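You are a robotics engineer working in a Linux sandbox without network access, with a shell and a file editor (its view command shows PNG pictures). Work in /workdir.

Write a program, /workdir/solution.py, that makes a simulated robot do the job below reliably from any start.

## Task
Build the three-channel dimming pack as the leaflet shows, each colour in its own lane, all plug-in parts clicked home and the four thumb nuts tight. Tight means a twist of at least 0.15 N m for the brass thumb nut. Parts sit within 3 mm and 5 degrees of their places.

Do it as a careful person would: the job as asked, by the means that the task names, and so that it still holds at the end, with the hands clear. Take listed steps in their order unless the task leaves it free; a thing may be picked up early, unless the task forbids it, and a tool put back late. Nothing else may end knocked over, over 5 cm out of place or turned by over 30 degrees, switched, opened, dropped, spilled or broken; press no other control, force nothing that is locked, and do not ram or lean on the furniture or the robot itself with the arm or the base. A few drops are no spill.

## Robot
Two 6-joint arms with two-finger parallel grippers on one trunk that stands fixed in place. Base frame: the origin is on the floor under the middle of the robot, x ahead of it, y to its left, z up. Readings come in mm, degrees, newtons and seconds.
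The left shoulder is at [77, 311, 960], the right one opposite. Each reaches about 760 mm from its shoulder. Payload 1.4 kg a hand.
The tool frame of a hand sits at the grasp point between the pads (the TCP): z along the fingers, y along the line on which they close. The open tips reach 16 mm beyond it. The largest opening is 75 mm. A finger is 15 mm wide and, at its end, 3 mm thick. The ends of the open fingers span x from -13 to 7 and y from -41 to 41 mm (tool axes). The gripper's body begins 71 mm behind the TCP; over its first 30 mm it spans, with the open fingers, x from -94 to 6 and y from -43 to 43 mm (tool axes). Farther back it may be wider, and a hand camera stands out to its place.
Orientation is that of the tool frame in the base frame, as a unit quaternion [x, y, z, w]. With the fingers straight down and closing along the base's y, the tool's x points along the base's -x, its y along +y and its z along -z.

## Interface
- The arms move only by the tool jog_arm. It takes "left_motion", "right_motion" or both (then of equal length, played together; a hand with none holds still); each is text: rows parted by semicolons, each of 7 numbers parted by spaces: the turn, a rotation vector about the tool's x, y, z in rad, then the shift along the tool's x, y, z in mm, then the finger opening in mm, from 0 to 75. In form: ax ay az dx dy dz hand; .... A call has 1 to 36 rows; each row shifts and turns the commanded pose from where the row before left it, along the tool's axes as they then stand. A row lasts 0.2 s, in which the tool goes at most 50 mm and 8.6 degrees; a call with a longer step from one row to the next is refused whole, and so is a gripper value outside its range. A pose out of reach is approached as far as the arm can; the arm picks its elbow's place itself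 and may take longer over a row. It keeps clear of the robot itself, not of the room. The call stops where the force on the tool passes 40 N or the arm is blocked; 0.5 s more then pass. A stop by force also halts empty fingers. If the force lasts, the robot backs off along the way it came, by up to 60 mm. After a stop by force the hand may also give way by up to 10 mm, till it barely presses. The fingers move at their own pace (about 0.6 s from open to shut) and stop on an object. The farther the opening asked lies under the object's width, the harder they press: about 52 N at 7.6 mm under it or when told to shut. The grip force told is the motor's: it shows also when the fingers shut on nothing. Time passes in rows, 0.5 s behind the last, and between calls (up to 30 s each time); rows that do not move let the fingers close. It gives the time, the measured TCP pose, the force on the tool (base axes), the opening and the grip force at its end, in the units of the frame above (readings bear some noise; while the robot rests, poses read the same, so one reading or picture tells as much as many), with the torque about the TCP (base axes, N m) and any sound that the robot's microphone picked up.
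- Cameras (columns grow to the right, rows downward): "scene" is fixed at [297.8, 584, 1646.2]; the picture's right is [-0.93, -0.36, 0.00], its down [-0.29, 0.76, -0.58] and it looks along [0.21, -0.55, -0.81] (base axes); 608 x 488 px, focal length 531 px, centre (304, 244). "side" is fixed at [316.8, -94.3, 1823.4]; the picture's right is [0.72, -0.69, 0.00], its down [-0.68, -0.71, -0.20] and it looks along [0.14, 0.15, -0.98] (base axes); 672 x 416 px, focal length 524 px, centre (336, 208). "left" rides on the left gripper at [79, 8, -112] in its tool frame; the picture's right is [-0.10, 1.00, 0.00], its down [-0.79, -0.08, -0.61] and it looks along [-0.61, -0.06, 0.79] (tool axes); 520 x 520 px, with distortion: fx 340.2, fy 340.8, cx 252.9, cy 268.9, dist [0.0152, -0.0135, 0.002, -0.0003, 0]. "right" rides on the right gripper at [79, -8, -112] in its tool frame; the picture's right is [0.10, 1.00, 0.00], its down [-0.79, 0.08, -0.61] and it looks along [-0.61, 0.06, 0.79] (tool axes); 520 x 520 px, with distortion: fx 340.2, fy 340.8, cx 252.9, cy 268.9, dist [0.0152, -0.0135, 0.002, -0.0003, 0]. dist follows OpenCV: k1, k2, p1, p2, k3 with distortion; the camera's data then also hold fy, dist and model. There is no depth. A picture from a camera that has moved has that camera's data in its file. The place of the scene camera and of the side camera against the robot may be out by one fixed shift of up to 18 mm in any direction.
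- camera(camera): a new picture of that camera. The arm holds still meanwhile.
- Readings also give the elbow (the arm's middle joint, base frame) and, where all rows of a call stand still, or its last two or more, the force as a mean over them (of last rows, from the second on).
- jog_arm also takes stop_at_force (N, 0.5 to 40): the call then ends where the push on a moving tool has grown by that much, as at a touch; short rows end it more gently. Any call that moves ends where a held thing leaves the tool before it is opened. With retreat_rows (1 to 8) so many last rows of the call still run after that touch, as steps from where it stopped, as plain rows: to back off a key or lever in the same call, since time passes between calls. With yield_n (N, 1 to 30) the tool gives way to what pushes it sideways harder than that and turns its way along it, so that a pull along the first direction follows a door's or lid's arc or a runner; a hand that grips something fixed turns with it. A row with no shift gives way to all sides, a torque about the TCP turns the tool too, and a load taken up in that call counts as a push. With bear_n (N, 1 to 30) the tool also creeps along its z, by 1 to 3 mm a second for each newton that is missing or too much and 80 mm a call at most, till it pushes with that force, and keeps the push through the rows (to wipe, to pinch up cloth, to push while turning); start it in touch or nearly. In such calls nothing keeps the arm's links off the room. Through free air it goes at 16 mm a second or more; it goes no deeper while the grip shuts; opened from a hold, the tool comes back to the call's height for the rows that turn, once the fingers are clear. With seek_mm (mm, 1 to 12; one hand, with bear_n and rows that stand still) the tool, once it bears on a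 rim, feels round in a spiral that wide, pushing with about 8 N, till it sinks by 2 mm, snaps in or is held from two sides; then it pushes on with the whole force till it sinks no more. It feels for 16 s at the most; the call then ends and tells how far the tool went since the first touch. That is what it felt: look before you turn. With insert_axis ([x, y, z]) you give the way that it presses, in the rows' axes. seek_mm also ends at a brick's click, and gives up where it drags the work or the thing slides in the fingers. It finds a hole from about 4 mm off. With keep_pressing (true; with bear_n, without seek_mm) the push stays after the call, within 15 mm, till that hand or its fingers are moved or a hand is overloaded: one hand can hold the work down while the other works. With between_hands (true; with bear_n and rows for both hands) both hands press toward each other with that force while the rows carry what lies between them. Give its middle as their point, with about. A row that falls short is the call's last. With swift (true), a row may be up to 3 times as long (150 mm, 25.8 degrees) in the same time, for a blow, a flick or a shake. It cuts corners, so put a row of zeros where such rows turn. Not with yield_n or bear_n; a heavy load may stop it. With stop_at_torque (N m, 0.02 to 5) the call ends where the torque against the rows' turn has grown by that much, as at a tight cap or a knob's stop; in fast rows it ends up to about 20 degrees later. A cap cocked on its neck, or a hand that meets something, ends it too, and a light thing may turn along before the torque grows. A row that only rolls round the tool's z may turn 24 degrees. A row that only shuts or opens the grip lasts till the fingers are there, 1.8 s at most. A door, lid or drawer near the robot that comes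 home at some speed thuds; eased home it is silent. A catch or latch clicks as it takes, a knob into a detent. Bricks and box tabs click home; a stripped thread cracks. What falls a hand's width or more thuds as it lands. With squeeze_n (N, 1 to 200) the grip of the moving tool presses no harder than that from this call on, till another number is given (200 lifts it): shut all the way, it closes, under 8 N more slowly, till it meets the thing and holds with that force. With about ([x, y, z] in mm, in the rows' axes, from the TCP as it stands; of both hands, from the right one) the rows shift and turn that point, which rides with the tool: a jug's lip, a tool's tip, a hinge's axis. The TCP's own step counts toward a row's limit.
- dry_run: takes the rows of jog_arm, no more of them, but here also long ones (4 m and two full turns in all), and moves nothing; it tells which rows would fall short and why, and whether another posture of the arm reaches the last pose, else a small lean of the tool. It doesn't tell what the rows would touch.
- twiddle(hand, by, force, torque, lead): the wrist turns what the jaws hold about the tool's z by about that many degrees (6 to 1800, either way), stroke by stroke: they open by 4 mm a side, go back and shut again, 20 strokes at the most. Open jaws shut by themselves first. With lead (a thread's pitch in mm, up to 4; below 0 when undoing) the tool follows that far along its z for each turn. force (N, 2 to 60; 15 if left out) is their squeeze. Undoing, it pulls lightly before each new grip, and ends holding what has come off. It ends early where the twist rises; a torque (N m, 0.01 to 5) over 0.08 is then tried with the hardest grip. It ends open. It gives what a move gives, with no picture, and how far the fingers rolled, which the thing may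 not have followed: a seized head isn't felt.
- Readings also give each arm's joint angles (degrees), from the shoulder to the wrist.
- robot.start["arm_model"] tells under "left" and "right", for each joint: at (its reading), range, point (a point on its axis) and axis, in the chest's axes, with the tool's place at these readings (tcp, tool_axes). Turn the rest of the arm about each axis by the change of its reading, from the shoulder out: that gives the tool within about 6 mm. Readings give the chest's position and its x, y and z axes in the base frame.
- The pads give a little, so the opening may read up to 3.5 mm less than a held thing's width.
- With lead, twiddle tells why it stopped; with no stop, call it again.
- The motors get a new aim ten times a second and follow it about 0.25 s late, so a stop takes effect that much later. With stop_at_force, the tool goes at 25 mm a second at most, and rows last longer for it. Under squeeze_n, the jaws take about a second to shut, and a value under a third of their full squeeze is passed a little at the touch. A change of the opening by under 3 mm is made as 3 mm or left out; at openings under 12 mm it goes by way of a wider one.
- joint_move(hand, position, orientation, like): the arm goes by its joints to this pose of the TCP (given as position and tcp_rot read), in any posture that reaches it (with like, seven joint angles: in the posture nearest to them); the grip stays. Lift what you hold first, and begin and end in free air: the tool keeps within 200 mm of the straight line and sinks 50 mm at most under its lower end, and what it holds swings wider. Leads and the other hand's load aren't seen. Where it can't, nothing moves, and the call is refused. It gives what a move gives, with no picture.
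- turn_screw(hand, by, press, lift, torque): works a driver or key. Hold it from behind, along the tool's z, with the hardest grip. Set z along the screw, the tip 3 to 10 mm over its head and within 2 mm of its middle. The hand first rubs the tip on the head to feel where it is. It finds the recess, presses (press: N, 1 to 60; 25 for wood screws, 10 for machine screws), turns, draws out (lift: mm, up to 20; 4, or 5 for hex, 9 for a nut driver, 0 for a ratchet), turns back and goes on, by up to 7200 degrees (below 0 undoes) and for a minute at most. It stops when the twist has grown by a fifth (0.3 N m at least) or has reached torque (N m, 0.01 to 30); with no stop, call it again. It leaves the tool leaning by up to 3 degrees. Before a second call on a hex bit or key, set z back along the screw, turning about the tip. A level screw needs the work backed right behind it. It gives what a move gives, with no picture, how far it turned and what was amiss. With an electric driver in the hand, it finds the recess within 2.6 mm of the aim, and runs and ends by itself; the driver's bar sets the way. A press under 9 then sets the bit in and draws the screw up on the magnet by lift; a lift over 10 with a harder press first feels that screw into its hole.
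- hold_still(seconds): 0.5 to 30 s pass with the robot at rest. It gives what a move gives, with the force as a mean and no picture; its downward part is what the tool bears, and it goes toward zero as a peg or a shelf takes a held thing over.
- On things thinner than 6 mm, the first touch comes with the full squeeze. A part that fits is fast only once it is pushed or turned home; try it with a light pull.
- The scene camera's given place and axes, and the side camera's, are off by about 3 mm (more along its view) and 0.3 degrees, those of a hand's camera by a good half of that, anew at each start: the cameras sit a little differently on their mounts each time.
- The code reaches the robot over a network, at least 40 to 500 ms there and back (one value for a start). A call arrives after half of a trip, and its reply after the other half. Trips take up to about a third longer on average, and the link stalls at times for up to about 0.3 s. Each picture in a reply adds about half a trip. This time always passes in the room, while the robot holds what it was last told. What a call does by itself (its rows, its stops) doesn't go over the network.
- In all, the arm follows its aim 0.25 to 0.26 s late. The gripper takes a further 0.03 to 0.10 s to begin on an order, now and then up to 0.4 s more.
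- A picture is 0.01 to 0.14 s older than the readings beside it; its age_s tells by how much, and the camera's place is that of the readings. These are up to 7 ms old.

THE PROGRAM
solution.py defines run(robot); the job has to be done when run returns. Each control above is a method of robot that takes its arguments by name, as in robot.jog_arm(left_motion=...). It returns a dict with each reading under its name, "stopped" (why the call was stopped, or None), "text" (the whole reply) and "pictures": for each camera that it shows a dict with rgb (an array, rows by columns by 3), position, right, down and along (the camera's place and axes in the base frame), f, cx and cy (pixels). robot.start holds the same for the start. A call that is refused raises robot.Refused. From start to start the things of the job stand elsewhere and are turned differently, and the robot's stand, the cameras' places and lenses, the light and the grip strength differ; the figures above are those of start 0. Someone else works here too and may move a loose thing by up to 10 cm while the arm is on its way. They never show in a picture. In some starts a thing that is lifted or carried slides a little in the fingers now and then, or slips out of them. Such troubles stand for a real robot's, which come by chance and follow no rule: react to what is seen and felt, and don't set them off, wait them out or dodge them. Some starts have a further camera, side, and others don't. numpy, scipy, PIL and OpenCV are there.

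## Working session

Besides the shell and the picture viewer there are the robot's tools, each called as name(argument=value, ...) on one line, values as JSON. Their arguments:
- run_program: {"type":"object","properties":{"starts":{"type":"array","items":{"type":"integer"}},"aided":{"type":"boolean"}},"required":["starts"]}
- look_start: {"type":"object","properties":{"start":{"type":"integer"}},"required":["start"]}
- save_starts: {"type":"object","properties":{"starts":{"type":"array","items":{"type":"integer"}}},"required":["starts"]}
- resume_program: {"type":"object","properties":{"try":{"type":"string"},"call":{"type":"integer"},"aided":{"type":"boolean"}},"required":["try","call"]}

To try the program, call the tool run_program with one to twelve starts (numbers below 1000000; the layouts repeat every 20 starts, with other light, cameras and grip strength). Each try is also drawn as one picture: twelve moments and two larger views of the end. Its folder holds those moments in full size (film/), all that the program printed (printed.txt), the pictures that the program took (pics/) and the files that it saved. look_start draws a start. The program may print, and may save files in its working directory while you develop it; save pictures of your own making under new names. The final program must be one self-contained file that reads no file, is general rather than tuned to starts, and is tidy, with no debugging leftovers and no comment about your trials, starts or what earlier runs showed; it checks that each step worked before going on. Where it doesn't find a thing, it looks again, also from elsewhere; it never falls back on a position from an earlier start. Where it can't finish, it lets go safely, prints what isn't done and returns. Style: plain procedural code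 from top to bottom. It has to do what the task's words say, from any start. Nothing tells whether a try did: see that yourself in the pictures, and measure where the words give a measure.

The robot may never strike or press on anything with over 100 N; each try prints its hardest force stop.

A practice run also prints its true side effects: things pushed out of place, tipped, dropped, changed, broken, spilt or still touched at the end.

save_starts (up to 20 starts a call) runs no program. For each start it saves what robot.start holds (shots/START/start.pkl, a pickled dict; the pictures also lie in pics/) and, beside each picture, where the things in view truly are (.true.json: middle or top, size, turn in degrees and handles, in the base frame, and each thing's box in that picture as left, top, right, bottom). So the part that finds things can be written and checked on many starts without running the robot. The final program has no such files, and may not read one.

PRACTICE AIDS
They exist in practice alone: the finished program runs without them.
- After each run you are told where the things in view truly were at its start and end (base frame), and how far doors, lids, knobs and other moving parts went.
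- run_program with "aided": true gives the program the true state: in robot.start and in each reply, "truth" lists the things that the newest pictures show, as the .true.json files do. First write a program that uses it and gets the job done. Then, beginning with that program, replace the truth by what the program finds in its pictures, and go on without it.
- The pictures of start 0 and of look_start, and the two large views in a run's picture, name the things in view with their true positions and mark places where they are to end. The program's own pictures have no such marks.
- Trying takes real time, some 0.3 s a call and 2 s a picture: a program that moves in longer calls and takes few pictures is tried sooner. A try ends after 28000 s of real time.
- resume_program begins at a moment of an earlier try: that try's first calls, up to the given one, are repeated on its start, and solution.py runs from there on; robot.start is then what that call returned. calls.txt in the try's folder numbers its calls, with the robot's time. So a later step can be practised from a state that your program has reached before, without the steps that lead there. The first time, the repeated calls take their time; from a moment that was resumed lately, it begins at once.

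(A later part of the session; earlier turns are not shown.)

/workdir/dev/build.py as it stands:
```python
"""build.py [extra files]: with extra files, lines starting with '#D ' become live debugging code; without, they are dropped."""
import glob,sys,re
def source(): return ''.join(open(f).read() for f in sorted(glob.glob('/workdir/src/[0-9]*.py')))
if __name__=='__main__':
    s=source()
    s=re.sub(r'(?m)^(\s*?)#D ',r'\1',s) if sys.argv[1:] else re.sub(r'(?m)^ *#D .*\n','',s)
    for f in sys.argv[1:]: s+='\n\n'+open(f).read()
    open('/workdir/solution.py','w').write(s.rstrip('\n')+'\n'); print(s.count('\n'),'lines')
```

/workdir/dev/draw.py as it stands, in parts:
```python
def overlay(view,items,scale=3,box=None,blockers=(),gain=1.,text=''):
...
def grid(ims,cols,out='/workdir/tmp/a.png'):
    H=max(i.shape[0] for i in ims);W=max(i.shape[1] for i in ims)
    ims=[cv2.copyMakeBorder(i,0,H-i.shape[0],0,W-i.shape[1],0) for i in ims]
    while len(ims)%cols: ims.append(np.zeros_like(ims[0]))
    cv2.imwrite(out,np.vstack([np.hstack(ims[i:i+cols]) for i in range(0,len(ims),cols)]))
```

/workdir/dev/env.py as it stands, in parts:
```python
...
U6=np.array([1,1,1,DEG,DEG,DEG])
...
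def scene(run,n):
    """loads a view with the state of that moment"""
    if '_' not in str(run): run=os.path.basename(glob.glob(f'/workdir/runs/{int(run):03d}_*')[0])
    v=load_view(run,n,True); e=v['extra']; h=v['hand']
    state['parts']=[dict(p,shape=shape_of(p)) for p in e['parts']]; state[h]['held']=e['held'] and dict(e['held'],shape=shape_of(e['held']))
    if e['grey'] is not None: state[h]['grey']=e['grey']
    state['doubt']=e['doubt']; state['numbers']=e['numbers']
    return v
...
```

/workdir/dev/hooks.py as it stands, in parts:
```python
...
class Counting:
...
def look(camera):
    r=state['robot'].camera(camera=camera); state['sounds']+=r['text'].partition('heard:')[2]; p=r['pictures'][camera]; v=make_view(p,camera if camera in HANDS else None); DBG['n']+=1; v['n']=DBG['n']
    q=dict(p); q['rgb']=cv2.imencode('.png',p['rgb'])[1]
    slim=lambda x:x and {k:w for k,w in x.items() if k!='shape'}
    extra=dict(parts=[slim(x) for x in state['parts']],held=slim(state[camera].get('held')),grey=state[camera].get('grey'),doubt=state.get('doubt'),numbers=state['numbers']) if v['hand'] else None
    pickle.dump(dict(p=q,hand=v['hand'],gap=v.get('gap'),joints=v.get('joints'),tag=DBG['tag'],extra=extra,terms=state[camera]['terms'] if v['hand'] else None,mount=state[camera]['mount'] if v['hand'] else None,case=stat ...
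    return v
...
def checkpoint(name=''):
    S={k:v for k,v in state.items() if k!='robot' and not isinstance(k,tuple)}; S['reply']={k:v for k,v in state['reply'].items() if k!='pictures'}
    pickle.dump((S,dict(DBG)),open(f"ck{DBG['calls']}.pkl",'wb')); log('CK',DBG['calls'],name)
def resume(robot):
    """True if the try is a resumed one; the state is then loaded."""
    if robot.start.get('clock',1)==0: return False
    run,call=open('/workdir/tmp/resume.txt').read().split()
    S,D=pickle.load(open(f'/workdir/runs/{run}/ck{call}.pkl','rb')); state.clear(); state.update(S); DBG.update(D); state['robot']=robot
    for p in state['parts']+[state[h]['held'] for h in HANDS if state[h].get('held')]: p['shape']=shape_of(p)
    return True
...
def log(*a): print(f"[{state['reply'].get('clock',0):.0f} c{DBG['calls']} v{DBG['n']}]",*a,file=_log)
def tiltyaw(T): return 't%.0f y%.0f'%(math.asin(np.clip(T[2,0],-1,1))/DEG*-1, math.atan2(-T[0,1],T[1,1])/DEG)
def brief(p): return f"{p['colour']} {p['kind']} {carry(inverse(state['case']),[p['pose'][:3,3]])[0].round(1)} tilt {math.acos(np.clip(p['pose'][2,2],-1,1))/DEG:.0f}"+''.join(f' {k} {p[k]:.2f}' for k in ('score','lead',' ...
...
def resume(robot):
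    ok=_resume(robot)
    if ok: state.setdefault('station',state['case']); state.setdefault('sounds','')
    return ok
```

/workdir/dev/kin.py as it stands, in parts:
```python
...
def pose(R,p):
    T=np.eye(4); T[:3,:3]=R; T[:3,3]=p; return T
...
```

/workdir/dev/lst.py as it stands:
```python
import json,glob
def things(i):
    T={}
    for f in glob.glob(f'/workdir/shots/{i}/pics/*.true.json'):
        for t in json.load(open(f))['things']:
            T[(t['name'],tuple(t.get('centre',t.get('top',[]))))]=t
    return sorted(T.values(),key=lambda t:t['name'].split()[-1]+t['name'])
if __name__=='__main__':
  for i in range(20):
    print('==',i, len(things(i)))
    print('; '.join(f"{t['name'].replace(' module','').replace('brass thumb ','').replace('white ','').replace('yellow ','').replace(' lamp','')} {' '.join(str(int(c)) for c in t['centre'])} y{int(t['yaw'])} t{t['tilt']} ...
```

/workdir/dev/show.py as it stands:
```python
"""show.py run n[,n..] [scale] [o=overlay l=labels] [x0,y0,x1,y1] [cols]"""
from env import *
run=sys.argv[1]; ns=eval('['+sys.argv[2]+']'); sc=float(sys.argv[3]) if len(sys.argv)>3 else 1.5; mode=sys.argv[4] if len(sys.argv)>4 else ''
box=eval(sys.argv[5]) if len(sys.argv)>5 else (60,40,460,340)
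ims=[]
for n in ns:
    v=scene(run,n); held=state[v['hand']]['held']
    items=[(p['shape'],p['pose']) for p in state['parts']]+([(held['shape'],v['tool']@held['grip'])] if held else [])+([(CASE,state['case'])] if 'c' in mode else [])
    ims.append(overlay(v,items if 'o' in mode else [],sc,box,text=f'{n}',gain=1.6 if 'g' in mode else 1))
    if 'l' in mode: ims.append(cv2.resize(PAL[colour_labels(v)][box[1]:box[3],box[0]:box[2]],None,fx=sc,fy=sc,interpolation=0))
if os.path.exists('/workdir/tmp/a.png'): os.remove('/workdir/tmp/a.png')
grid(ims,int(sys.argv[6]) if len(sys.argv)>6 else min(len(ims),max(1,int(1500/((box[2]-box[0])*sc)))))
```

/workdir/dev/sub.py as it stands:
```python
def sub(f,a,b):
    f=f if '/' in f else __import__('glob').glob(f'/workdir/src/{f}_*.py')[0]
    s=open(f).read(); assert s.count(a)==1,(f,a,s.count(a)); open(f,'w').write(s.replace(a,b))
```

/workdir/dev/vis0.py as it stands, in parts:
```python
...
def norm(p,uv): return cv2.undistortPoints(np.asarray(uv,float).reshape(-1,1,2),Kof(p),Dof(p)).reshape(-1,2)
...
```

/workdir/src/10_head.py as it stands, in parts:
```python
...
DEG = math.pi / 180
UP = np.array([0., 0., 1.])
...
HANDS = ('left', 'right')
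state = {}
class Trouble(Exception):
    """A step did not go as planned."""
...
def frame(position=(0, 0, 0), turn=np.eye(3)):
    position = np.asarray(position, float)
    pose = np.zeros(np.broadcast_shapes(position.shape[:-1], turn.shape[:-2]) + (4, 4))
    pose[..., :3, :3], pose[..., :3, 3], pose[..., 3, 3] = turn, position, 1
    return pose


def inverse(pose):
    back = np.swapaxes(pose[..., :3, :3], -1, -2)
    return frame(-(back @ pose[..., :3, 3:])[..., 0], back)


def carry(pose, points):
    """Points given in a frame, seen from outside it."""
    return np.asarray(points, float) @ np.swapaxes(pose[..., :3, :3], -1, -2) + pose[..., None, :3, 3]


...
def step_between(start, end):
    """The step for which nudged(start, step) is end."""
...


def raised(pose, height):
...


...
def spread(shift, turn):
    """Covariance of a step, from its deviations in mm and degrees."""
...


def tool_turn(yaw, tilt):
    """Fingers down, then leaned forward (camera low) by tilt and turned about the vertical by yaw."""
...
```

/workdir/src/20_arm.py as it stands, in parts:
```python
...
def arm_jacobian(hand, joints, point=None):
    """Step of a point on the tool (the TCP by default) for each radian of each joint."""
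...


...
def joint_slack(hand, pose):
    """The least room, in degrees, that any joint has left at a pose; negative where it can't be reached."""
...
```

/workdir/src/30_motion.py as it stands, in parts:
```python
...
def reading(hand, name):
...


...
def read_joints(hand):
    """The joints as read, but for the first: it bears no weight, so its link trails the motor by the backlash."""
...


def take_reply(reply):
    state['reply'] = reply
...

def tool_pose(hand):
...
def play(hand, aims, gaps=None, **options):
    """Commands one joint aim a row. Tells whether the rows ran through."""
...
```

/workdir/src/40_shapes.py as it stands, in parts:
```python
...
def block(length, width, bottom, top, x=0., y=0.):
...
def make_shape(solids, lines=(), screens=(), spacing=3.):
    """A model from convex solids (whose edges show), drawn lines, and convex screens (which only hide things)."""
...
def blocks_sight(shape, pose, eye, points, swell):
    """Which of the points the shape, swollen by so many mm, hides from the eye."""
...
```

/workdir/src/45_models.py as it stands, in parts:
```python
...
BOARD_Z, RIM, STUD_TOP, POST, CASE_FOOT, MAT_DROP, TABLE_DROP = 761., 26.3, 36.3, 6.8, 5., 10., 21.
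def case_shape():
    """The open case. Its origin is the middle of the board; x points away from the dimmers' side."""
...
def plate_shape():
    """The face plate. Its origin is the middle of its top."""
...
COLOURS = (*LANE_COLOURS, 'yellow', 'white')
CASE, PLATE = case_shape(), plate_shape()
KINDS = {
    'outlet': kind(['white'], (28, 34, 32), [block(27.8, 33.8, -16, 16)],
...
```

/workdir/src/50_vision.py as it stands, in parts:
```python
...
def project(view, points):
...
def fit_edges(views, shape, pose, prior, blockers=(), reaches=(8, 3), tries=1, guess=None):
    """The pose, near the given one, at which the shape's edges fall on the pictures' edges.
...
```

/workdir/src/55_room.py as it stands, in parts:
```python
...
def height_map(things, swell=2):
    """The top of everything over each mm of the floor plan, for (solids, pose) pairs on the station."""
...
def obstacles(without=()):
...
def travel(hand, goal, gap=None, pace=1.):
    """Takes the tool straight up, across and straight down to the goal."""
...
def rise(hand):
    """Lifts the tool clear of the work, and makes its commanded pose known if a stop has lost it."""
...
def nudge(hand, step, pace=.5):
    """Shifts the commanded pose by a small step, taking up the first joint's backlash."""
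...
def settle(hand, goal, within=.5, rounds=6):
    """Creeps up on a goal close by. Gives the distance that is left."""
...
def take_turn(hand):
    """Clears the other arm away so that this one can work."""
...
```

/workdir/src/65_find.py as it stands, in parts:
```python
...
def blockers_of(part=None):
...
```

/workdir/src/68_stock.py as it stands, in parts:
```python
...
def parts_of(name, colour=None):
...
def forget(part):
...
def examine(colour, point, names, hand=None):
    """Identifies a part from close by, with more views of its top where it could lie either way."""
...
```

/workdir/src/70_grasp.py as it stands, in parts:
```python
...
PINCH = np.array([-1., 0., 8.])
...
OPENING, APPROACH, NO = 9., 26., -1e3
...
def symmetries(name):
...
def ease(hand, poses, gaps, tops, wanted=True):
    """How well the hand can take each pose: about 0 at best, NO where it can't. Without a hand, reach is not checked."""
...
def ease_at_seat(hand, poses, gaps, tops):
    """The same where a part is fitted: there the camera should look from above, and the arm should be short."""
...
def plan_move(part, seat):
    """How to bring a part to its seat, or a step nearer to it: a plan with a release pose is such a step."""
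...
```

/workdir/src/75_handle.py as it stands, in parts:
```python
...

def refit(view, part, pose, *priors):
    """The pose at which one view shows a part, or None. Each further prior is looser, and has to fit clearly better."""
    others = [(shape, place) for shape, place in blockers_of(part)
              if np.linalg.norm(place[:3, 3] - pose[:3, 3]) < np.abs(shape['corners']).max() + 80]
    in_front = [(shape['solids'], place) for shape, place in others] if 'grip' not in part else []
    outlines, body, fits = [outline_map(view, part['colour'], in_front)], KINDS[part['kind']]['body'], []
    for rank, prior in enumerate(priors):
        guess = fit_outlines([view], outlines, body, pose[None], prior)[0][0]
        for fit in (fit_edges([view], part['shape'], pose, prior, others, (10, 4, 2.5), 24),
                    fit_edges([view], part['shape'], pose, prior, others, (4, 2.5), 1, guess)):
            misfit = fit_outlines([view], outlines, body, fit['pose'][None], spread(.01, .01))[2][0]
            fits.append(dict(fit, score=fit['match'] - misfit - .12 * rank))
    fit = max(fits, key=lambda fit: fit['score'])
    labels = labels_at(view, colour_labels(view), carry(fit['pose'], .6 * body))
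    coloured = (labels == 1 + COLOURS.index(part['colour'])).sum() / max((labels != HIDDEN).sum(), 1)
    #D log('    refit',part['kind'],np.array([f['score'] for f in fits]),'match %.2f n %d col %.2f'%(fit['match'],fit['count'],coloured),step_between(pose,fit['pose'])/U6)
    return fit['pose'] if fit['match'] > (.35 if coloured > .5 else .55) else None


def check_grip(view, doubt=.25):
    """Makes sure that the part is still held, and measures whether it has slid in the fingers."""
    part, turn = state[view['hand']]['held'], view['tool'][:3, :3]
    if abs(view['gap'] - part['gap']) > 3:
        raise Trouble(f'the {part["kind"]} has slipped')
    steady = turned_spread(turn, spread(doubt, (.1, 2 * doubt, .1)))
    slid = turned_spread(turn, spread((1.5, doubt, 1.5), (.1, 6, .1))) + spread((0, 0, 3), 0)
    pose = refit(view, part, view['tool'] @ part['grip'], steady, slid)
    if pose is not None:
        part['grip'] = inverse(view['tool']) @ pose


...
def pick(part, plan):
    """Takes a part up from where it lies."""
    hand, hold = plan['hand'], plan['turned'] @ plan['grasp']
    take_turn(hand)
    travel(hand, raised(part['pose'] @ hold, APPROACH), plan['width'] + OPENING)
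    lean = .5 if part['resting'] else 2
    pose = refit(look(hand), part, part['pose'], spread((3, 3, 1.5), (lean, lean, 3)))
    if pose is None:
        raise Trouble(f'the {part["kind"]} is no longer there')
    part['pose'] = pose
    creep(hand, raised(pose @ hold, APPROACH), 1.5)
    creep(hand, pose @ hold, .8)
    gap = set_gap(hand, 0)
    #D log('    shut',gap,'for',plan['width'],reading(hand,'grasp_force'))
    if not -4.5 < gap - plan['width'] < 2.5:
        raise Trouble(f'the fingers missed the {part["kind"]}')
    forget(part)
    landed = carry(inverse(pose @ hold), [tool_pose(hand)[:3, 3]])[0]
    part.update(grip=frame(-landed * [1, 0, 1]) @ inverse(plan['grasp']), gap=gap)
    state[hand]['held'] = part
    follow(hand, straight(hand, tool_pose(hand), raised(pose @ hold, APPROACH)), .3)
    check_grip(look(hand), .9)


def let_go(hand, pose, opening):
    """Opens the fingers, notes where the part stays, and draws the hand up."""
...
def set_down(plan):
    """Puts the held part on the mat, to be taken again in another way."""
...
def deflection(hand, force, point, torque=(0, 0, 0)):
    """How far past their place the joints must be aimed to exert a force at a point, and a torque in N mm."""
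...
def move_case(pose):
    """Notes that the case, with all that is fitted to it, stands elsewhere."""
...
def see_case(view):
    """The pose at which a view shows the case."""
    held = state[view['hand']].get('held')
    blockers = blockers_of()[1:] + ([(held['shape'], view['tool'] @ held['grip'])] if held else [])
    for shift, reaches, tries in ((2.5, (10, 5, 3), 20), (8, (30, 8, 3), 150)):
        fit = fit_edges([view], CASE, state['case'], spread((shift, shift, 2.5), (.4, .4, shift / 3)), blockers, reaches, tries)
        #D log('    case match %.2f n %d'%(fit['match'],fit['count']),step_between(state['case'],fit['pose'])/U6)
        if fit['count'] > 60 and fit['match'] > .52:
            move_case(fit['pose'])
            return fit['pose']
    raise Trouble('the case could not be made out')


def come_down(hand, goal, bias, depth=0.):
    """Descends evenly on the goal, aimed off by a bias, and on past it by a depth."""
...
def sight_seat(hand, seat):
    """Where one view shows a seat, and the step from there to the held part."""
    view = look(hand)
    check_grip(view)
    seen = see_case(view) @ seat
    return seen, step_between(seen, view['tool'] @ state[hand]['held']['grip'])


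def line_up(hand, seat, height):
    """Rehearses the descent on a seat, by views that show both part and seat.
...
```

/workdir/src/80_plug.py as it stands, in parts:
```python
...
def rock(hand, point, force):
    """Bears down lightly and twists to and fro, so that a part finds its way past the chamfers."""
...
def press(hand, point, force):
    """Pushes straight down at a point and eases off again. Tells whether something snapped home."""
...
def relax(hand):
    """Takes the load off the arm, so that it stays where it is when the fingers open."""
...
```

```bash
cd /workdir; for s in 13 19; do echo == $s; grep  "LANDED\|HOME\|snap\|plan\|LOST" runs/028_start$s/log.txt | grep -v "!!" | cut -c1-110 | sed 's/^\[[0-9]* c[0-9]* //'; done; tail -12 runs/028_start19/log.txt | cut -c1-200
```

```text
== 13
v47] plan right 28.0 0.9 t28 y90 -> t28 y90 True
v52]   LANDED outlet [ 0.04 -1.02  5.06  0.17  0.21 -0.5 ]
v52]     press 23.0 J2 6.4  snap
v53]   HOME outlet [ 0.06 -0.83  1.25 -0.04  0.76 -0.61]
v56] plan right 28.0 1.7 t12 y90 -> t12 y90 True
v63]   LANDED outlet [ 0.1  -1.16  5.15 -0.16 -0.15 -0.04]
v63]     press 20.0 J2 6.0  snap
v64]   HOME outlet [ 0.18 -1.05  1.71 -0.71  0.29  0.03]
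v67] plan left 28.0 0.8 t16 y-90 -> t16 y-90 True
v72]   LANDED outlet [0.11 0.89 5.03 0.17 0.36 0.36]
v72]     press 20.0 J2 7.9  snap
v73]   HOME outlet [ 0.03  1.03  1.53 -0.33  0.04  0.43]
v76] plan left 24.0 -0.3 t-26 y-50 -> t55 y-80 False
v82] plan right 12.0 0.9 t1 y9 -> t-0 y90 True
v87]   LANDED fuse [ 0.19 -0.65  4.9  -1.33 -0.24  0.15]
v87]     press 23.0 J2 5.9  snap
v88]   HOME fuse [ 0.06 -1.05  0.77 -1.5  -1.45  0.12]
v92] plan left 24.0 -0.6 t-26 y-100 -> t55 y-80 False
v98] plan right 12.0 0.9 t1 y9 -> t-0 y90 True
v103]   LANDED fuse [ 0.19 -0.38  4.66 -0.74 -0.17 -0.24]
v103]     press 23.0 J2 6.3  snap
v104]   HOME fuse [ 0.36 -0.69  0.44 -0.86  1.08 -0.04]
v107] plan left 24.0 -0.1 t-30 y68 -> t54 y40 False
v113] plan right 12.0 0.9 t-0 y129 -> t-0 y90 True
v118]   LANDED fuse [ 0.22 -1.13  4.82 -1.05 -0.31  0.03]
v118]     press 14.0 J2 4.1  snap
v119]   HOME fuse [ 0.29 -1.4   1.94 -2.08 -0.09  0.1 ]
v122] plan left 36.0 2.4 t-34 y73 -> t53 y-120 False
v128] plan right 36.0 1.7 t-0 y59 -> t-0 y-0 True
v133]   LANDED dimmer [-0.11 -0.05  4.34 -0.18 -0.47 -0.07]
v133]     press 20.0 J2 4.6  snap
v134]   HOME dimmer [-0.28 -0.07  0.16 -0.17 -0.74 -0.05]
v137] plan left 36.0 2.1 t51 y-97 -> t-34 y40 False
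v143] plan right 36.0 1.7 t0 y40 -> t-0 y-0 True
v148]   LANDED dimmer [ 0.   -0.06  3.89 -0.15  0.04 -0.18]
v148]     press 20.0 J2 5.0  snap
v149]   HOME dimmer [-0.17 -0.07 -0.03 -0.06 -0.26 -0.19]
v152] plan left 36.0 2.7 t54 y-58 -> t-33 y40 False
v158] plan right 30.0 1.7 t-0 y-50 -> t-0 y90 True
v163]   LANDED dimmer [ 0.27  0.01  4.26  0.38  0.04 -0.16]
v163]     press 23.0 J2 6.3  snap
v164]   HOME dimmer [ 0.28 -0.15  0.39  0.34  0.96 -0.01]
== 19
v50] plan left 28.0 1.2 t11 y-90 -> t12 y-90 True
v55]   LANDED outlet [-0.02  0.3   5.22 -0.3   0.14  0.2 ]
v55]     press 20.0 J2 7.7  snap
v56]   HOME outlet [-0.04  0.2   0.88 -0.51 -0.12  0.28]
v59] plan left 34.0 1.5 t8 y-113 -> t8 y-0 True
v65]   LANDED outlet [ 0.31  0.02  5.01 -0.07 -0.13 -0.36]
v65]     press 20.0 J2 7.0  snap
v66]   HOME outlet [ 0.22  0.14  0.5  -0.51 -0.78 -0.32]
v69] plan left 28.0 1.7 t8 y-90 -> t8 y-90 True
v75]   LANDED outlet [-0.01  0.67  4.6   0.47 -0.16 -0.02]
v75]     press 23.0 J2 7.5  snap
v76]   HOME outlet [ 0.22  0.31  0.82  1.32  0.98 -0.11]
v79] plan left 24.0 1.2 t-8 y-54 -> t48 y-100 False
[300 c203 v75]     press 20.0 J2 6.5 
[300 c204 v75]   !! jog_arm None ['heard: snap']
[302 c204 v75]     press 23.0 J2 7.5  snap
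[302 c205 v76]     refit outlet [0.45 0.45 0.41 0.34] match 0.89 n 78 col 1.00 [-0.01  0.    0.04  0.07 -0.   -0.03]
[302 c205 v76]     case match 0.89 n 445 [-0.47 -0.17 -0.82  0.14 -0.08 -0.11]
[302 c205 v76]   HOME outlet [ 0.22  0.31  0.82  1.32  0.98 -0.11]
[306 c208 v76] CK 208 inserted
[314 c214 v79] examined yellow fuse [-175.7  393.5   -9.4] tilt 56 score 0.45 lead 0.13 marks 0.75
[314 c214 v79] plan left 24.0 1.2 t-8 y-54 -> t48 y-100 False
[321 c216 v80]     refit fuse [0.38 0.38] match 0.93 n 79 col 1.00 [ 2.03 -1.81 -2.08 -0.77 -1.13  0.4 ]
[325 c220 v80]     creep [ 0.65 -0.5   0.41  0.16 -0.16  0.1 ]
[329 c224 v80]   !! jog_arm stopped in row 2 (left hand): the force on the tool passed its limit at 43 N (the readings are from after the stop); the commanded pose is now the measured one []
```

```bash
cd /workdir/dev; python3 show.py 28_start19 77,78,79,80 1.6 o "110,20,400,300" 4 2>&1 | tail -3 ; python3 show.py 028_start19 77,78,79,80 1.3 o "110,20,400,300" 4; ls ../runs/028_start19/film | tail -2
```

```text
    d=pickle.load(open(f'/workdir/runs/{run}/v{n:04d}.pkl','rb')); p=d['p']; p['rgb']=cv2.imdecode(p['rgb'],1); h=d['hand']
                  ~~~~^^^^^^^^^^^^^^^^^^^^^^^^^^^^^^^^^^^^^^^^^^
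FileNotFoundError: [Errno 2] No such file or directory: '/workdir/runs/28_start19/v0077.pkl'
10_284s.png
11_330s.png
```

View /workdir/tmp/a.png

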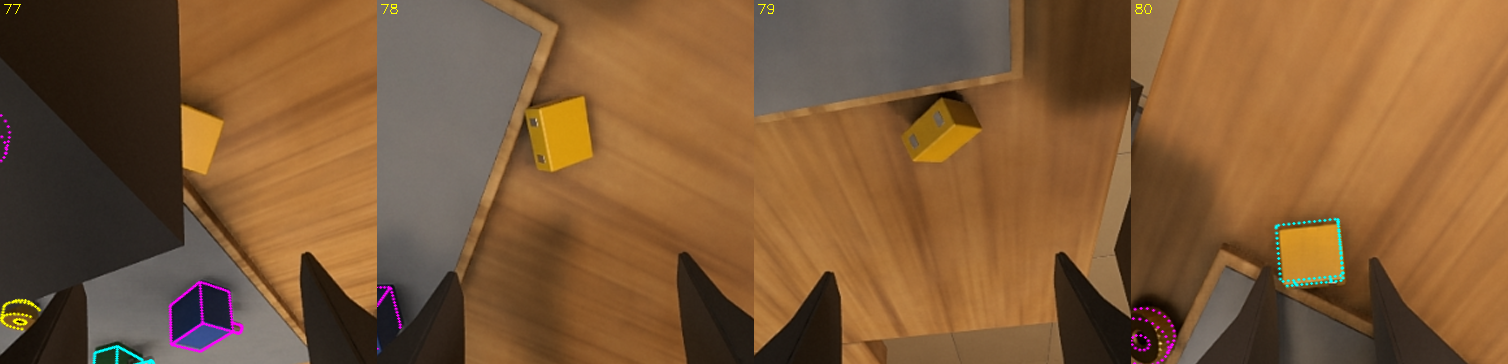

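```bash
cd /workdir; python3 - <<'EOF'
import sys; sys.path.insert(0,'dev')
from sub import sub
sub('55','''def settle(hand, goal, within=.5, rounds=6):
    """Creeps up on a goal close by. Gives the distance that is left."""
    for attempt in range(rounds + 1):
        error = step_between(tool_pose(hand), goal)
        askew = np.linalg.norm(error[3:]) > .6 * DEG
        if attempt == rounds or np.linalg.norm(error[:3]) < within and not askew:
            return np.linalg.norm(error[:3])
        nudge(hand, np.r_[.9 * error[:3], .8 * askew * error[3:]])
''','''def settle(hand, goal, within):
    """Creeps up on a goal close by, without leaning on whatever may be in the way."""
    spent = np.zeros(3)
    for _ in range(4):
        error = step_between(tool_pose(hand), goal)
        askew = np.linalg.norm(error[3:]) > .6 * DEG
        shift = np.clip(spent + .9 * error[:3], -4, 4) - spent
        if np.linalg.norm(shift) < .9 * within and not askew:
            break
        nudge(hand, np.r_[shift, .8 * askew * error[3:]])
        spent += shift
''')
sub('75','''    left = settle(hand, goal, within, 4)
    #D log('    creep',step_between(tool_pose(hand),goal)/U6)
    return left
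''','''    settle(hand, goal, within)
    #D log('    creep',step_between(tool_pose(hand),goal)/U6)
''')
sub('55','''    order = order[joint_slack(hand, poses[order]) > 5][:200]
''','''    order = order[~blocks_sight(BAR, np.eye(4), np.array(target, float), (poses[order] @ mount)[:, :3, 3], 15)]
    order = order[joint_slack(hand, poses[order]) > 5][:200]
''')
sub('55','''TABLE = block(''','''BAR = make_shape([block(260, 860, 815, 895, 30)], spacing=999)
TABLE = block(''')
EOF
cd dev; python3 - <<'EOF'
from env import *
run='028_start13'
for n in range(23,48):
    v=scene(run,n)
    if n==47: P=parts_of('plate')[0]['pose']; print(P)
ims=[]
for n in range(23,45):
    v=scene(run,n); px=project(v,carry(P,[[7,0,15]]))[0]
    if 90<px[0]<430 and 60<px[1]<300: ims.append((n,px)); 
print(ims)
out=[]
for n,px in ims[:3]:
    v=scene(run,n); x,y=px.astype(int); y=max(y,70)
    out.append(overlay(v,[],2.6,(x-90,y-70,x+90,y+70),text=str(n),gain=1.6))
grid(out,3)
EOF
```

```text
[[   1.      0.      0.01  423.42]
 [  -0.      1.      0.   -404.49]
 [  -0.01   -0.      1.    766.34]
 [   0.      0.      0.      1.  ]]
[(26, array([382.83, 210.75])), (30, array([140.06, 250.99])), (31, array([145.23, 177.62]))]
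```

View /workdir/tmp/a.png

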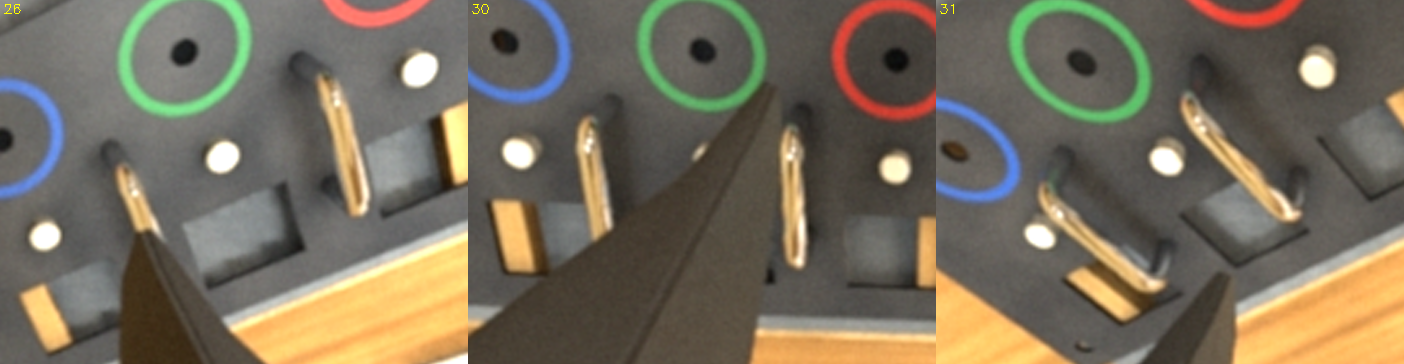

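```bash
cd /workdir; grep -n "BAR = \|def settle" src/55_room.py; python3 - <<'EOF'
import sys; sys.path.insert(0,'dev')
from sub import sub
s=open('src/75_handle.py').read()
a=s.index('def refit'); b=s.index('def check_grip')
s=s[:a]+'''def refit(view, part, pose, *priors):
    """The pose at which one view shows a part, or None. Each further prior is looser, and has to fit clearly better."""
    others = [(shape, place) for shape, place in blockers_of(part)
              if np.linalg.norm(place[:3, 3] - pose[:3, 3]) < np.abs(shape['corners']).max() + 80]
    if part['kind'] == 'plate':
        fit = fit_edges([view], PLATE, pose, priors[-1], (), (14, 5, 2.5), 40)
        #D log('    refit plate match %.2f n %d'%(fit['match'],fit['count']),step_between(pose,fit['pose'])/U6)
        return fit['pose'] if fit['match'] > .45 else None
'''+s[s.index("    in_front = [(shape['solids']",a):]
open('src/75_handle.py','w').write(s)
sub('75',"plan['width'] + OPENING)\n    lean","min(plan['width'] + OPENING, 75.))\n    lean")
sub('75','''    """The pose at which a view shows the case."""
    held = state[view['hand']].get('held')
    blockers = blockers_of()[1:] + ([(held['shape'], view['tool'] @ held['grip'])] if held else [])
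    for shift, reaches, tries in ((2.5, (10, 5, 3), 20), (8, (30, 8, 3), 150)):
        fit = fit_edges([view], CASE, state['case'], spread((shift, shift, 2.5), (.4, .4, shift / 3)), blockers, reaches, tries)
        #D log('    case match %.2f n %d'%(fit['match'],fit['count']),step_between(state['case'],fit['pose'])/U6)
        if fit['count'] > 60 and fit['match'] > .52:
            move_case(fit['pose'])
            return fit['pose']
''','''    """The pose at which a view shows the case, going by the plate once that is on."""
    held, plate = state[view['hand']].get('held'), next((part for part in parts_of('plate') if part.get('fitted')), None)
    blockers = blockers_of(plate)[1:] + ([(held['shape'], view['tool'] @ held['grip'])] if held else [])
    shape, place = (PLATE, PLATE_SEAT) if plate else (CASE, np.eye(4))
    for shift, reaches, tries in ((2.5, (10, 5, 3), 20), (8, (30, 8, 3), 150)):
        prior = spread((shift, shift, 2.5), (.4, .4, shift / 3))
        fit = fit_edges([view], shape, state['case'] @ place, prior, blockers, reaches, tries)
        #D log('    case match %.2f n %d'%(fit['match'],fit['count']),step_between(state['case']@place,fit['pose'])/U6)
        if fit['count'] > 60 and fit['match'] > .52:
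            move_case(fit['pose'] @ inverse(place))
            return fit['pose'] @ inverse(place)
''')
sub('75','''    seen = see_case(view) @ seat
''','''    seen = (state['case'] if state[hand]['held']['kind'] == 'plate' else see_case(view)) @ seat
''')
sub('45','''CASE, PLATE = case_shape(), plate_shape()
''','''CASE, PLATE, PLATE_SEAT = case_shape(), plate_shape(), frame([0, 0, RIM + 3])
''')
open('src/84_plate.py','w').write('''# ---------------------------------------------------------------------------------------------------- the face plate

HANDLE_SPAN, HANDLE_BAR = 68., 25.


def plate_grasp(*poses):
    """The best grasp across both handles that works with the plate at each of the poses."""
    plate = parts_of('plate')[0]
    tilts = np.arange(-20, 46, 3) * DEG
    grasps = frame([4, 0, HANDLE_BAR - 2], tool_turn(0., tilts)) @ frame(-PINCH)
    maps = [height_map(obstacles([plate]) + [(PLATE['solids'], pose)], 1) for pose in poses]
    scores = {hand: sum(ease(hand, pose @ grasps, 75., tops) for pose, tops in zip(poses, maps)) for hand in HANDS}
    hand = max(HANDS, key=lambda hand: scores[hand].max())
    if scores[hand].max() < NO / 2:
        raise Trouble('the plate is out of reach')
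    return dict(hand=hand, turned=np.eye(4), grasp=grasps[scores[hand].argmax()], width=HANDLE_SPAN)


def stir(hand, point, force, radius):
    """Bears down lightly and circles, with a twist to and fro, so that pegs find their holes."""
    joints, arm = read_joints(hand), state[hand]
    rest = joints + arm['droop'] + deflection(hand, -force * UP, point)
    phase = np.arange(1, 33) * 2 * math.pi / 9
    swell = radius * np.sin(np.arange(1, 33) * math.pi / 32) ** .7
    steps = np.column_stack([swell * np.cos(phase), swell * np.sin(phase), np.zeros((32, 3)), swell * np.sin(phase * 1.62) * .3 * DEG])
    play(hand, np.vstack([(arm['aim'] + rest) / 2, rest + steps @ np.linalg.inv(arm_jacobian(hand, joints, point)).T]))


def fit_plate():
    """Lowers the plate over the dimmers' shafts and the studs."""
    plate = parts_of('plate')[0]
    plan = plate_grasp(plate['pose'], state['case'] @ PLATE_SEAT)
    hand = plan['hand']
    take_turn(hand)
    travel(hand, raised(state['case'] @ PLATE_SEAT @ plan['grasp'], 25.), 75.)
    see_case(look(hand))
    pick(plate, plan)
    seen, bias = line_up(hand, PLATE_SEAT, 24.)
    #D checkpoint('plate hover')
    come_down(hand, raised(seen, 24.) @ inverse(plate['grip']), bias, 20.)
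    for radius in (3, 3, 5, 5, 7, 7, 9, 9, 11):
        off = step_between(seen, tool_pose(hand) @ plate['grip'])
        #D log('  PLATE',off/U6,reading(hand,'wrist_force')); look(hand)
        if off[2] < 2.5:
            break
        stir(hand, seen[:3, 3], 3., radius)
    else:
        raise Trouble('the plate did not go down')
    press(hand, seen[:3, 3], 8.)
    relax(hand)
    #D log('  PLATE END',step_between(seen, tool_pose(hand) @ plate['grip'])/U6)
    plate['fitted'] = True
    let_go(hand, state['case'] @ PLATE_SEAT, 9)
    see_case(look(hand))


''')
EOF
tail -3 runs/028_start13/log.txt | cut -c1-100
cat > dev/x4.py <<'EOF'
def run(robot):
    robot=Counting(robot); resume(robot)
    parts_of('plate')[0]['resting']=True
    fit_plate(); checkpoint('plate on')
EOF
python3 dev/build.py dev/hooks.py dev/x4.py; echo "028_start13 559" > tmp/resume.txt
```

```text
5:BAR = make_shape([block(260, 860, 815, 895, 30)], spacing=999)
96:def settle(hand, goal, within):
[852 c556 v164]     case match 0.82 n 280 [-0.14 -0.15 -0.26  0.14  0.07 -0.07]
[852 c556 v164]   HOME dimmer [ 0.28 -0.15  0.39  0.34  0.96 -0.01]
[856 c559 v164] CK 559 inserted
1632 lines
```

resume_program(try="028_start13", call=559)

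```text
start 13: the program ran to its end; ended at 896 s after 29 calls; force stops 0; side effects: none; picture: runs/029_start13/film.png
truly, at the start (base frame, mm): black face plate middle [426.0, -403.0, 778.0], turned -90.0 degrees; white outlet module middle [459.0, 173.0, 767.0], turned -90.0 degrees; white outlet module middle [459.0, 103.0, 767.0], turned -90.0 degrees; white outlet module middle [459.0, 33.0, 767.0], turned -90.0 degrees; yellow fuse middle [355.0, 227.0, 757.0], turned 40.0 degrees; yellow fuse middle [383.0, 140.0, 757.0], turned -10.0 degrees; yellow fuse middle [411.0, 55.0, 757.0], turned 158.0 degrees; red dimmer module middle [317.0, 127.0, 766.0], turned -148.0 degrees; green dimmer module middle [245.0, -95.0, 766.0], turned 173.0 degrees; blue dimmer module middle [235.0, 223.0, 766.0], turned 164.0 degrees; brass thumb nut middle [225.0, -147.0, 757.0], turned 123.0 degrees; brass thumb nut middle [277.0, -15.0, 757.0], turned -13.0 degrees; brass thumb nut middle [216.0, 63.0, 757.0], turned 56.0 degrees; brass thumb nut middle [199.0, 114.0, 757.0], turned 140.0 degrees; red lamp lens middle [277.0, -414.0, 758.0], turned 116.0 degrees; green lamp lens middle [315.0, -377.0, 758.0], turned 141.0 degrees
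truly, at the end (base frame, mm): black face plate middle [400.0, -141.0, 802.0], turned -90.0 degrees; white outlet module middle [436.0, -79.0, 777.0], turned -90.0 degrees; white outlet module middle [436.0, -203.0, 777.0], turned -91.0 degrees; white outlet module middle [436.0, -141.0, 777.0], turned -90.0 degrees; yellow fuse middle [400.0, -203.0, 771.0], turned 90.0 degrees; yellow fuse middle [400.0, -141.0, 771.0], turned 90.0 degrees; yellow fuse middle [400.0, -79.0, 771.0], turned 90.0 degrees; red dimmer module middle [365.0, -79.0, 783.0], turned 90.0 degrees; green dimmer module middle [364.0, -141.0, 783.0], turned -90.0 degrees; blue dimmer module middle [364.0, -203.0, 783.0], turned -90.0 degrees; brass thumb nut middle [225.0, -147.0, 757.0], turned 123.0 degrees; brass thumb nut middle [277.0, -15.0, 757.0], turned -13.0 degrees; brass thumb nut middle [216.0, 63.0, 757.0], turned 56.0 degrees; brass thumb nut middle [199.0, 114.0, 757.0], turned 140.0 degrees; red lamp lens middle [277.0, -414.0, 758.0], turned 116.0 degrees; green lamp lens middle [315.0, -377.0, 758.0], turned 141.0 degrees
```

```bash
cd /workdir; cut -c1-170 runs/029_start13/log.txt; cd dev; python3 show.py 29 165,166,169,171,172,173 0.9 oc "0,0,520,400" 3
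```

```text
[859 c561 v165]     case match 0.75 n 683 [-0.26 -0.58 -0.04  0.11 -0.15 -0.06]
[861 c563 v166]     refit plate match 0.81 n 719 [ 2.62  1.39  0.45  0.07 -0.33  0.25]
[865 c566 v166]     creep [ 0.45 -0.59  1.22 -0.13 -0.32  0.43]
[870 c571 v166]     creep [ 0.21 -0.2   0.2  -0.23 -0.1  -0.37]
[872 c572 v166]     shut 68.4 for 68.0 54.0
[873 c574 v167]     refit plate match 0.79 n 624 [-0.65  0.16  0.25 -0.01 -0.04 -0.4 ]
[878 c577 v168]     refit plate match 0.88 n 623 [-0.05 -0.    0.04 -0.03 -0.07 -0.04]
[878 c577 v168]     line_up miss [ 0.32  1.01  2.51  0.21 -0.23  0.12] off [-0.5  -1.11 24.54 -0.25  0.16 -0.16]
[880 c579 v169]     refit plate match 0.87 n 622 [-0.09 -0.    0.07 -0.01  0.02  0.01]
[880 c579 v169]     line_up miss [-0.63  0.6  -0.44  0.14  0.06  0.07] off [ 0.57 -0.67 24.51 -0.15 -0.05 -0.06]
[880 c579 v169] CK 579 plate hover
[883 c580 v169]   PLATE [-1.22 -0.84  3.73 -0.26 -0.05  0.03] [-5.9, -2.5, -1.7]
[891 c582 v170]   PLATE [ 0.73 -0.19  0.61 -0.04 -0.39  0.06] [6.0, 2.6, 0.7]
[893 c584 v171]     press 8.0 J2 2.2 
[894 c585 v171]   PLATE END [ 0.1  -0.04  1.12 -0.04 -0.28  0.15]
[896 c588 v172]     case match 0.83 n 625 [0.26 0.45 0.67 0.1  0.14 0.3 ]
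[896 c588 v172] CK 588 plate onTraceback (most recent call last):
  File "/workdir/dev/show.py", line 7, in <module>
    v=scene(run,n); held=state[v['hand']]['held']
  File "/workdir/dev/env.py", line 61, in scene
    v=load_view(run,n,True); e=v['extra']; h=v['hand']
  File "/workdir/dev/env.py", line 29, in load_view
    d=pickle.load(open(f'/workdir/runs/{run}/v{n:04d}.pkl','rb')); p=d['p']; p['rgb']=cv2.imdecode(p['rgb'],1); h=d['hand']
                  ~~~~^^^^^^^^^^^^^^^^^^^^^^^^^^^^^^^^^^^^^^^^^^
FileNotFoundError: [Errno 2] No such file or directory: '/workdir/runs/029_start13/v0173.pkl'
```

View /workdir/tmp/a.png

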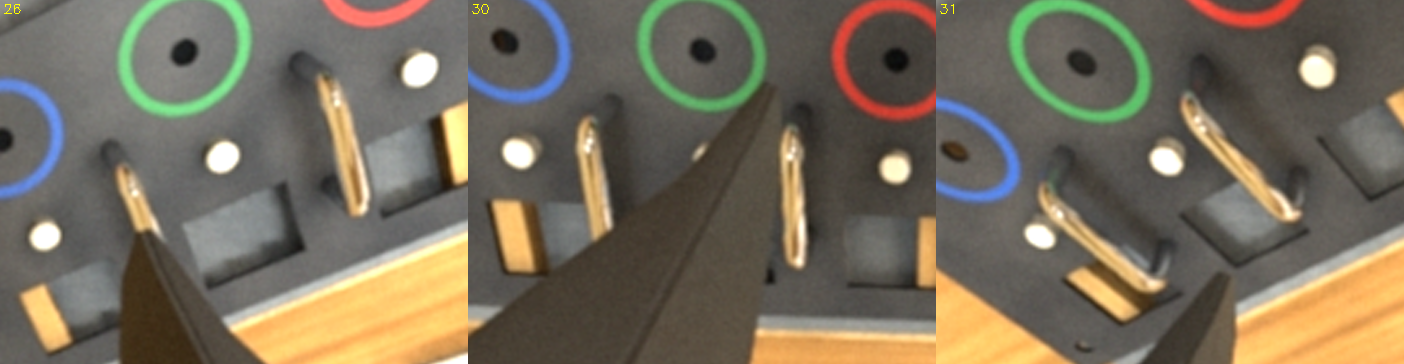

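```bash
cd /workdir; python3 - <<'EOF'
import sys; sys.path.insert(0,'dev')
from sub import sub
sub('70','''    there = {hand: ease_at_seat(hand, seat @ turns @ grasps['poses'], grasps['widths'] + 5, tops) for hand in HANDS}
''','''    on_axis = (grasps['poses'][:, 2, 2] < -.999) & (np.abs(grasps['poses'][:, 0, 3]) < 1.5)
    there = {hand: ease_at_seat(hand, seat @ turns @ grasps['poses'], grasps['widths'] + 5, tops, on_axis | (name != 'nut'))
             for hand in HANDS}
''')
sub('70','def ease_at_seat(hand, poses, gaps, tops):','def ease_at_seat(hand, poses, gaps, tops, wanted):')
sub('70','''    return ease(hand, poses, gaps, tops) - np.maximum((tilt''','''    return ease(hand, poses, gaps, tops, wanted) - np.maximum((tilt''')
sub('70','''    turns, tops = symmetries(name)[:, None], height_map(obstacles([part]))
''','''    turns, tops = symmetries(name)[:, None], height_map(obstacles([part]))
''')
EOF
cat > dev/x4.py <<'EOF'
def fetch(part,seat):
    name=part['kind']
    for step in range(5):
        if not part.get('examined'):
            forget(part); new=examine(part['colour'],part['pose'][:3,3],[name])
            part.update(new); state['parts'].append(part); log('examined',brief(part))
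        plan=plan_move(part,seat); log('plan',plan['hand'],plan['width'],'%.1f'%plan['score'],tiltyaw(part['pose']@plan['turned']@plan['grasp']),'->',tiltyaw(plan.get('seat',plan.get('release'))@plan['grasp']),'seat' in plan,plan['grasp'][:3,3])
        pick(part,plan)
        if 'seat' in plan: return plan
        set_down(plan)
def tw(hand,**k):
    t0=state['reply']['clock']; take_reply(state['robot'].twiddle(hand=hand,**k)); state[hand].update(aim=read_joints(hand),anchored=False,gap=reading(hand,'finger_gap'))
    t=state['reply']['text']; log('TW',k,'%.0fs'%(state['reply']['clock']-t0),[l for l in t.split('\n') if not l.startswith(('left_','right_','chest','clock'))],reading(hand,'finger_gap'),reading(hand,'joint angles'))
def run(robot):
    robot=Counting(robot); resume(robot)
    parts_of('plate')[0]['resting']=True
    fit_plate(); checkpoint('plate on')
    part=max(parts_of('nut'),key=lambda p:p['pose'][0,3]); 
    plan=fetch(part,state['case']@frame([53,-103,RIM+3+8.5]))
    hand, seat = plan['hand'], inverse(state['case']) @ plan['seat']
    seen,bias=line_up(hand,seat,10.5); checkpoint('nut hover')
    come_down(hand,raised(seen,10.5)@inverse(part['grip']),bias,7.)
    now,off=sight_seat(hand,seat); log('LANDED',off/U6,reading(hand,'joint angles'))
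    rock(hand,seen[:3,3],3.)
    now,off=sight_seat(hand,seat); log('ROCKED',off/U6)
    for by in (360,720,1800,1800):
        tw(hand,by=by,force=15,lead=1,torque=.25)
        v=look(hand); s=see_case(v)@seat
        p=refit(v,part,raised(s,4.),spread((1,1,3),(1,1,1))); log('NUT',None if p is None else step_between(s,p)/U6,'tool',step_between(s,v['tool']@part['grip'])/U6)
    rise(hand); look(hand)
EOF
python3 dev/build.py dev/hooks.py dev/x4.py
```

```text
1660 lines
```

resume_program(try="028_start13", call=559)

```text
start 13: the program ran to its end; ended at 1158 s after 57 calls; force stops 0; side effects: none; picture: runs/030_start13/film.png
truly, at the start (base frame, mm): black face plate middle [426.0, -403.0, 778.0], turned -90.0 degrees; white outlet module middle [459.0, 173.0, 767.0], turned -90.0 degrees; white outlet module middle [459.0, 103.0, 767.0], turned -90.0 degrees; white outlet module middle [459.0, 33.0, 767.0], turned -90.0 degrees; yellow fuse middle [355.0, 227.0, 757.0], turned 40.0 degrees; yellow fuse middle [383.0, 140.0, 757.0], turned -10.0 degrees; yellow fuse middle [411.0, 55.0, 757.0], turned 158.0 degrees; red dimmer module middle [317.0, 127.0, 766.0], turned -148.0 degrees; green dimmer module middle [245.0, -95.0, 766.0], turned 173.0 degrees; blue dimmer module middle [235.0, 223.0, 766.0], turned 164.0 degrees; brass thumb nut middle [225.0, -147.0, 757.0], turned 123.0 degrees; brass thumb nut middle [277.0, -15.0, 757.0], turned -13.0 degrees; brass thumb nut middle [216.0, 63.0, 757.0], turned 56.0 degrees; brass thumb nut middle [199.0, 114.0, 757.0], turned 140.0 degrees; red lamp lens middle [277.0, -414.0, 758.0], turned 116.0 degrees; green lamp lens middle [315.0, -377.0, 758.0], turned 141.0 degrees
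truly, at the end (base frame, mm): black face plate middle [399.0, -141.0, 802.0], turned -91.0 degrees; white outlet module middle [437.0, -80.0, 777.0], turned -90.0 degrees; white outlet module middle [436.0, -204.0, 777.0], turned -91.0 degrees; white outlet module middle [436.0, -142.0, 777.0], turned -91.0 degrees; yellow fuse middle [401.0, -80.0, 771.0], turned 90.0 degrees; red dimmer module middle [365.0, -79.0, 783.0], turned 90.0 degrees; green dimmer module middle [364.0, -142.0, 783.0], turned -91.0 degrees; blue dimmer module middle [364.0, -204.0, 783.0], turned -90.0 degrees; brass thumb nut middle [225.0, -147.0, 757.0], turned 123.0 degrees; brass thumb nut middle [452.0, -245.0, 802.0], turned 83.0 degrees; brass thumb nut middle [216.0, 63.0, 757.0], turned 56.0 degrees; brass thumb nut middle [199.0, 114.0, 757.0], turned 140.0 degrees; red lamp lens middle [277.0, -414.0, 758.0], turned 116.0 degrees; green lamp lens middle [315.0, -377.0, 758.0], turned 141.0 degrees; blue lamp lens middle [241.0, -365.0, 758.0], turned 53.0 degrees; red knob middle [309.0, -461.0, 760.0], turned -90.0 degrees
```

```bash
cd /workdir; sed -n '/plate on/,$p' runs/030_start13/log.txt | grep -v "creep\|case match\|refit" | cut -c1-420; cd dev; python3 show.py 30 178,180,181,182,183,186 1.6 o "110,60,400,320" 3
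```

```text
[890 c582 v172] CK 582 plate on
[898 c588 v175] examined yellow nut [-121.6  128.5   -3.9] tilt 0 score 0.82 lead 0.34 marks 0.95
[898 c588 v175] plan right 24.0 1.5 t0 y96 -> t-0 y60 True [ 1.  0. 12.]
[906 c594 v176]     shut 22.4 for 24.0 53.8
[912 c599 v178]     line_up miss [-0.04  0.79 -0.25 -0.08  0.16  0.15] off [-0.24 -0.85 13.79  0.7  -0.63 -0.07]
[915 c601 v179]     line_up miss [-0.81 -0.16  0.43 -0.12  0.04  0.06] off [ 0.62  0.45  9.92  0.52 -0.24 -0.17]
[915 c601 v179] CK 601 nut hover
[918 c603 v180] LANDED [ 0.31  0.36  3.58  0.51 -0.2  -0.07] [13.2, 43.8, 0.0, 83.1, 55.1, 90.5, -45.0]
[921 c605 v181] ROCKED [ 0.39  0.27  3.77  0.36 -0.33  0.  ]
[921 c606 v181]   !! twiddle the grip shut on nothing []
[970 c606 v181] TW {'by': 360, 'force': 15, 'lead': 1, 'torque': 0.25} 49s ['fingers rolled: 150.0', 'strokes: 2', 'stopped: the grip shut on nothing'] 24.4 [2.4, 35.1, 0.0, 100.0, 46.7, 88.6, 116.7]
[970 c607 v182] NUT [ 0.53 -0.18  4.72  2.54 -0.96  0.01] tool [   4.62    8.31   -4.45   -3.53   -3.27 -171.86]
[1029 c608 v182] TW {'by': 720, 'force': 15, 'lead': 1, 'torque': 0.25} 59s ['fingers rolled: 2.0', 'strokes: 2'] 74.4 [3.4, 35.7, 0.0, 98.2, 48.8, 91.1, 117.5]
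[1029 c609 v183] NUT [ 0.98  0.76  6.    3.16 -1.71  0.28] tool [   6.62    4.14   -3.49   -5.07   -6.42 -171.87]
[1107 c610 v183] TW {'by': 1800, 'force': 15, 'lead': 1, 'torque': 0.25} 78s ['fingers rolled: 3.0', 'strokes: 3'] 75.2 [2.8, 35.4, 0.0, 98.6, 48.5, 89.8, 117.6]
[1107 c611 v184] NUT [ 1.14  1.19  6.61  3.56 -1.45  0.3 ] tool [   5.81    5.01   -1.96   -5.19   -4.53 -172.44]
[1107 c612 v184]   !! twiddle the grip shut on nothing []
[1155 c612 v184] TW {'by': 1800, 'force': 15, 'lead': 1, 'torque': 0.25} 48s ['fingers rolled: 0.0', 'strokes: 0', 'stopped: the grip shut on nothing'] 24.8 [2.3, 35.9, 0.0, 98.9, 48.0, 88.2, 116.9]
[1155 c613 v185] NUT [ 0.83  0.61  5.45  2.64 -1.25 -0.13] tool [   4.83    8.17   -4.06   -5.31   -2.3  -171.99]
```

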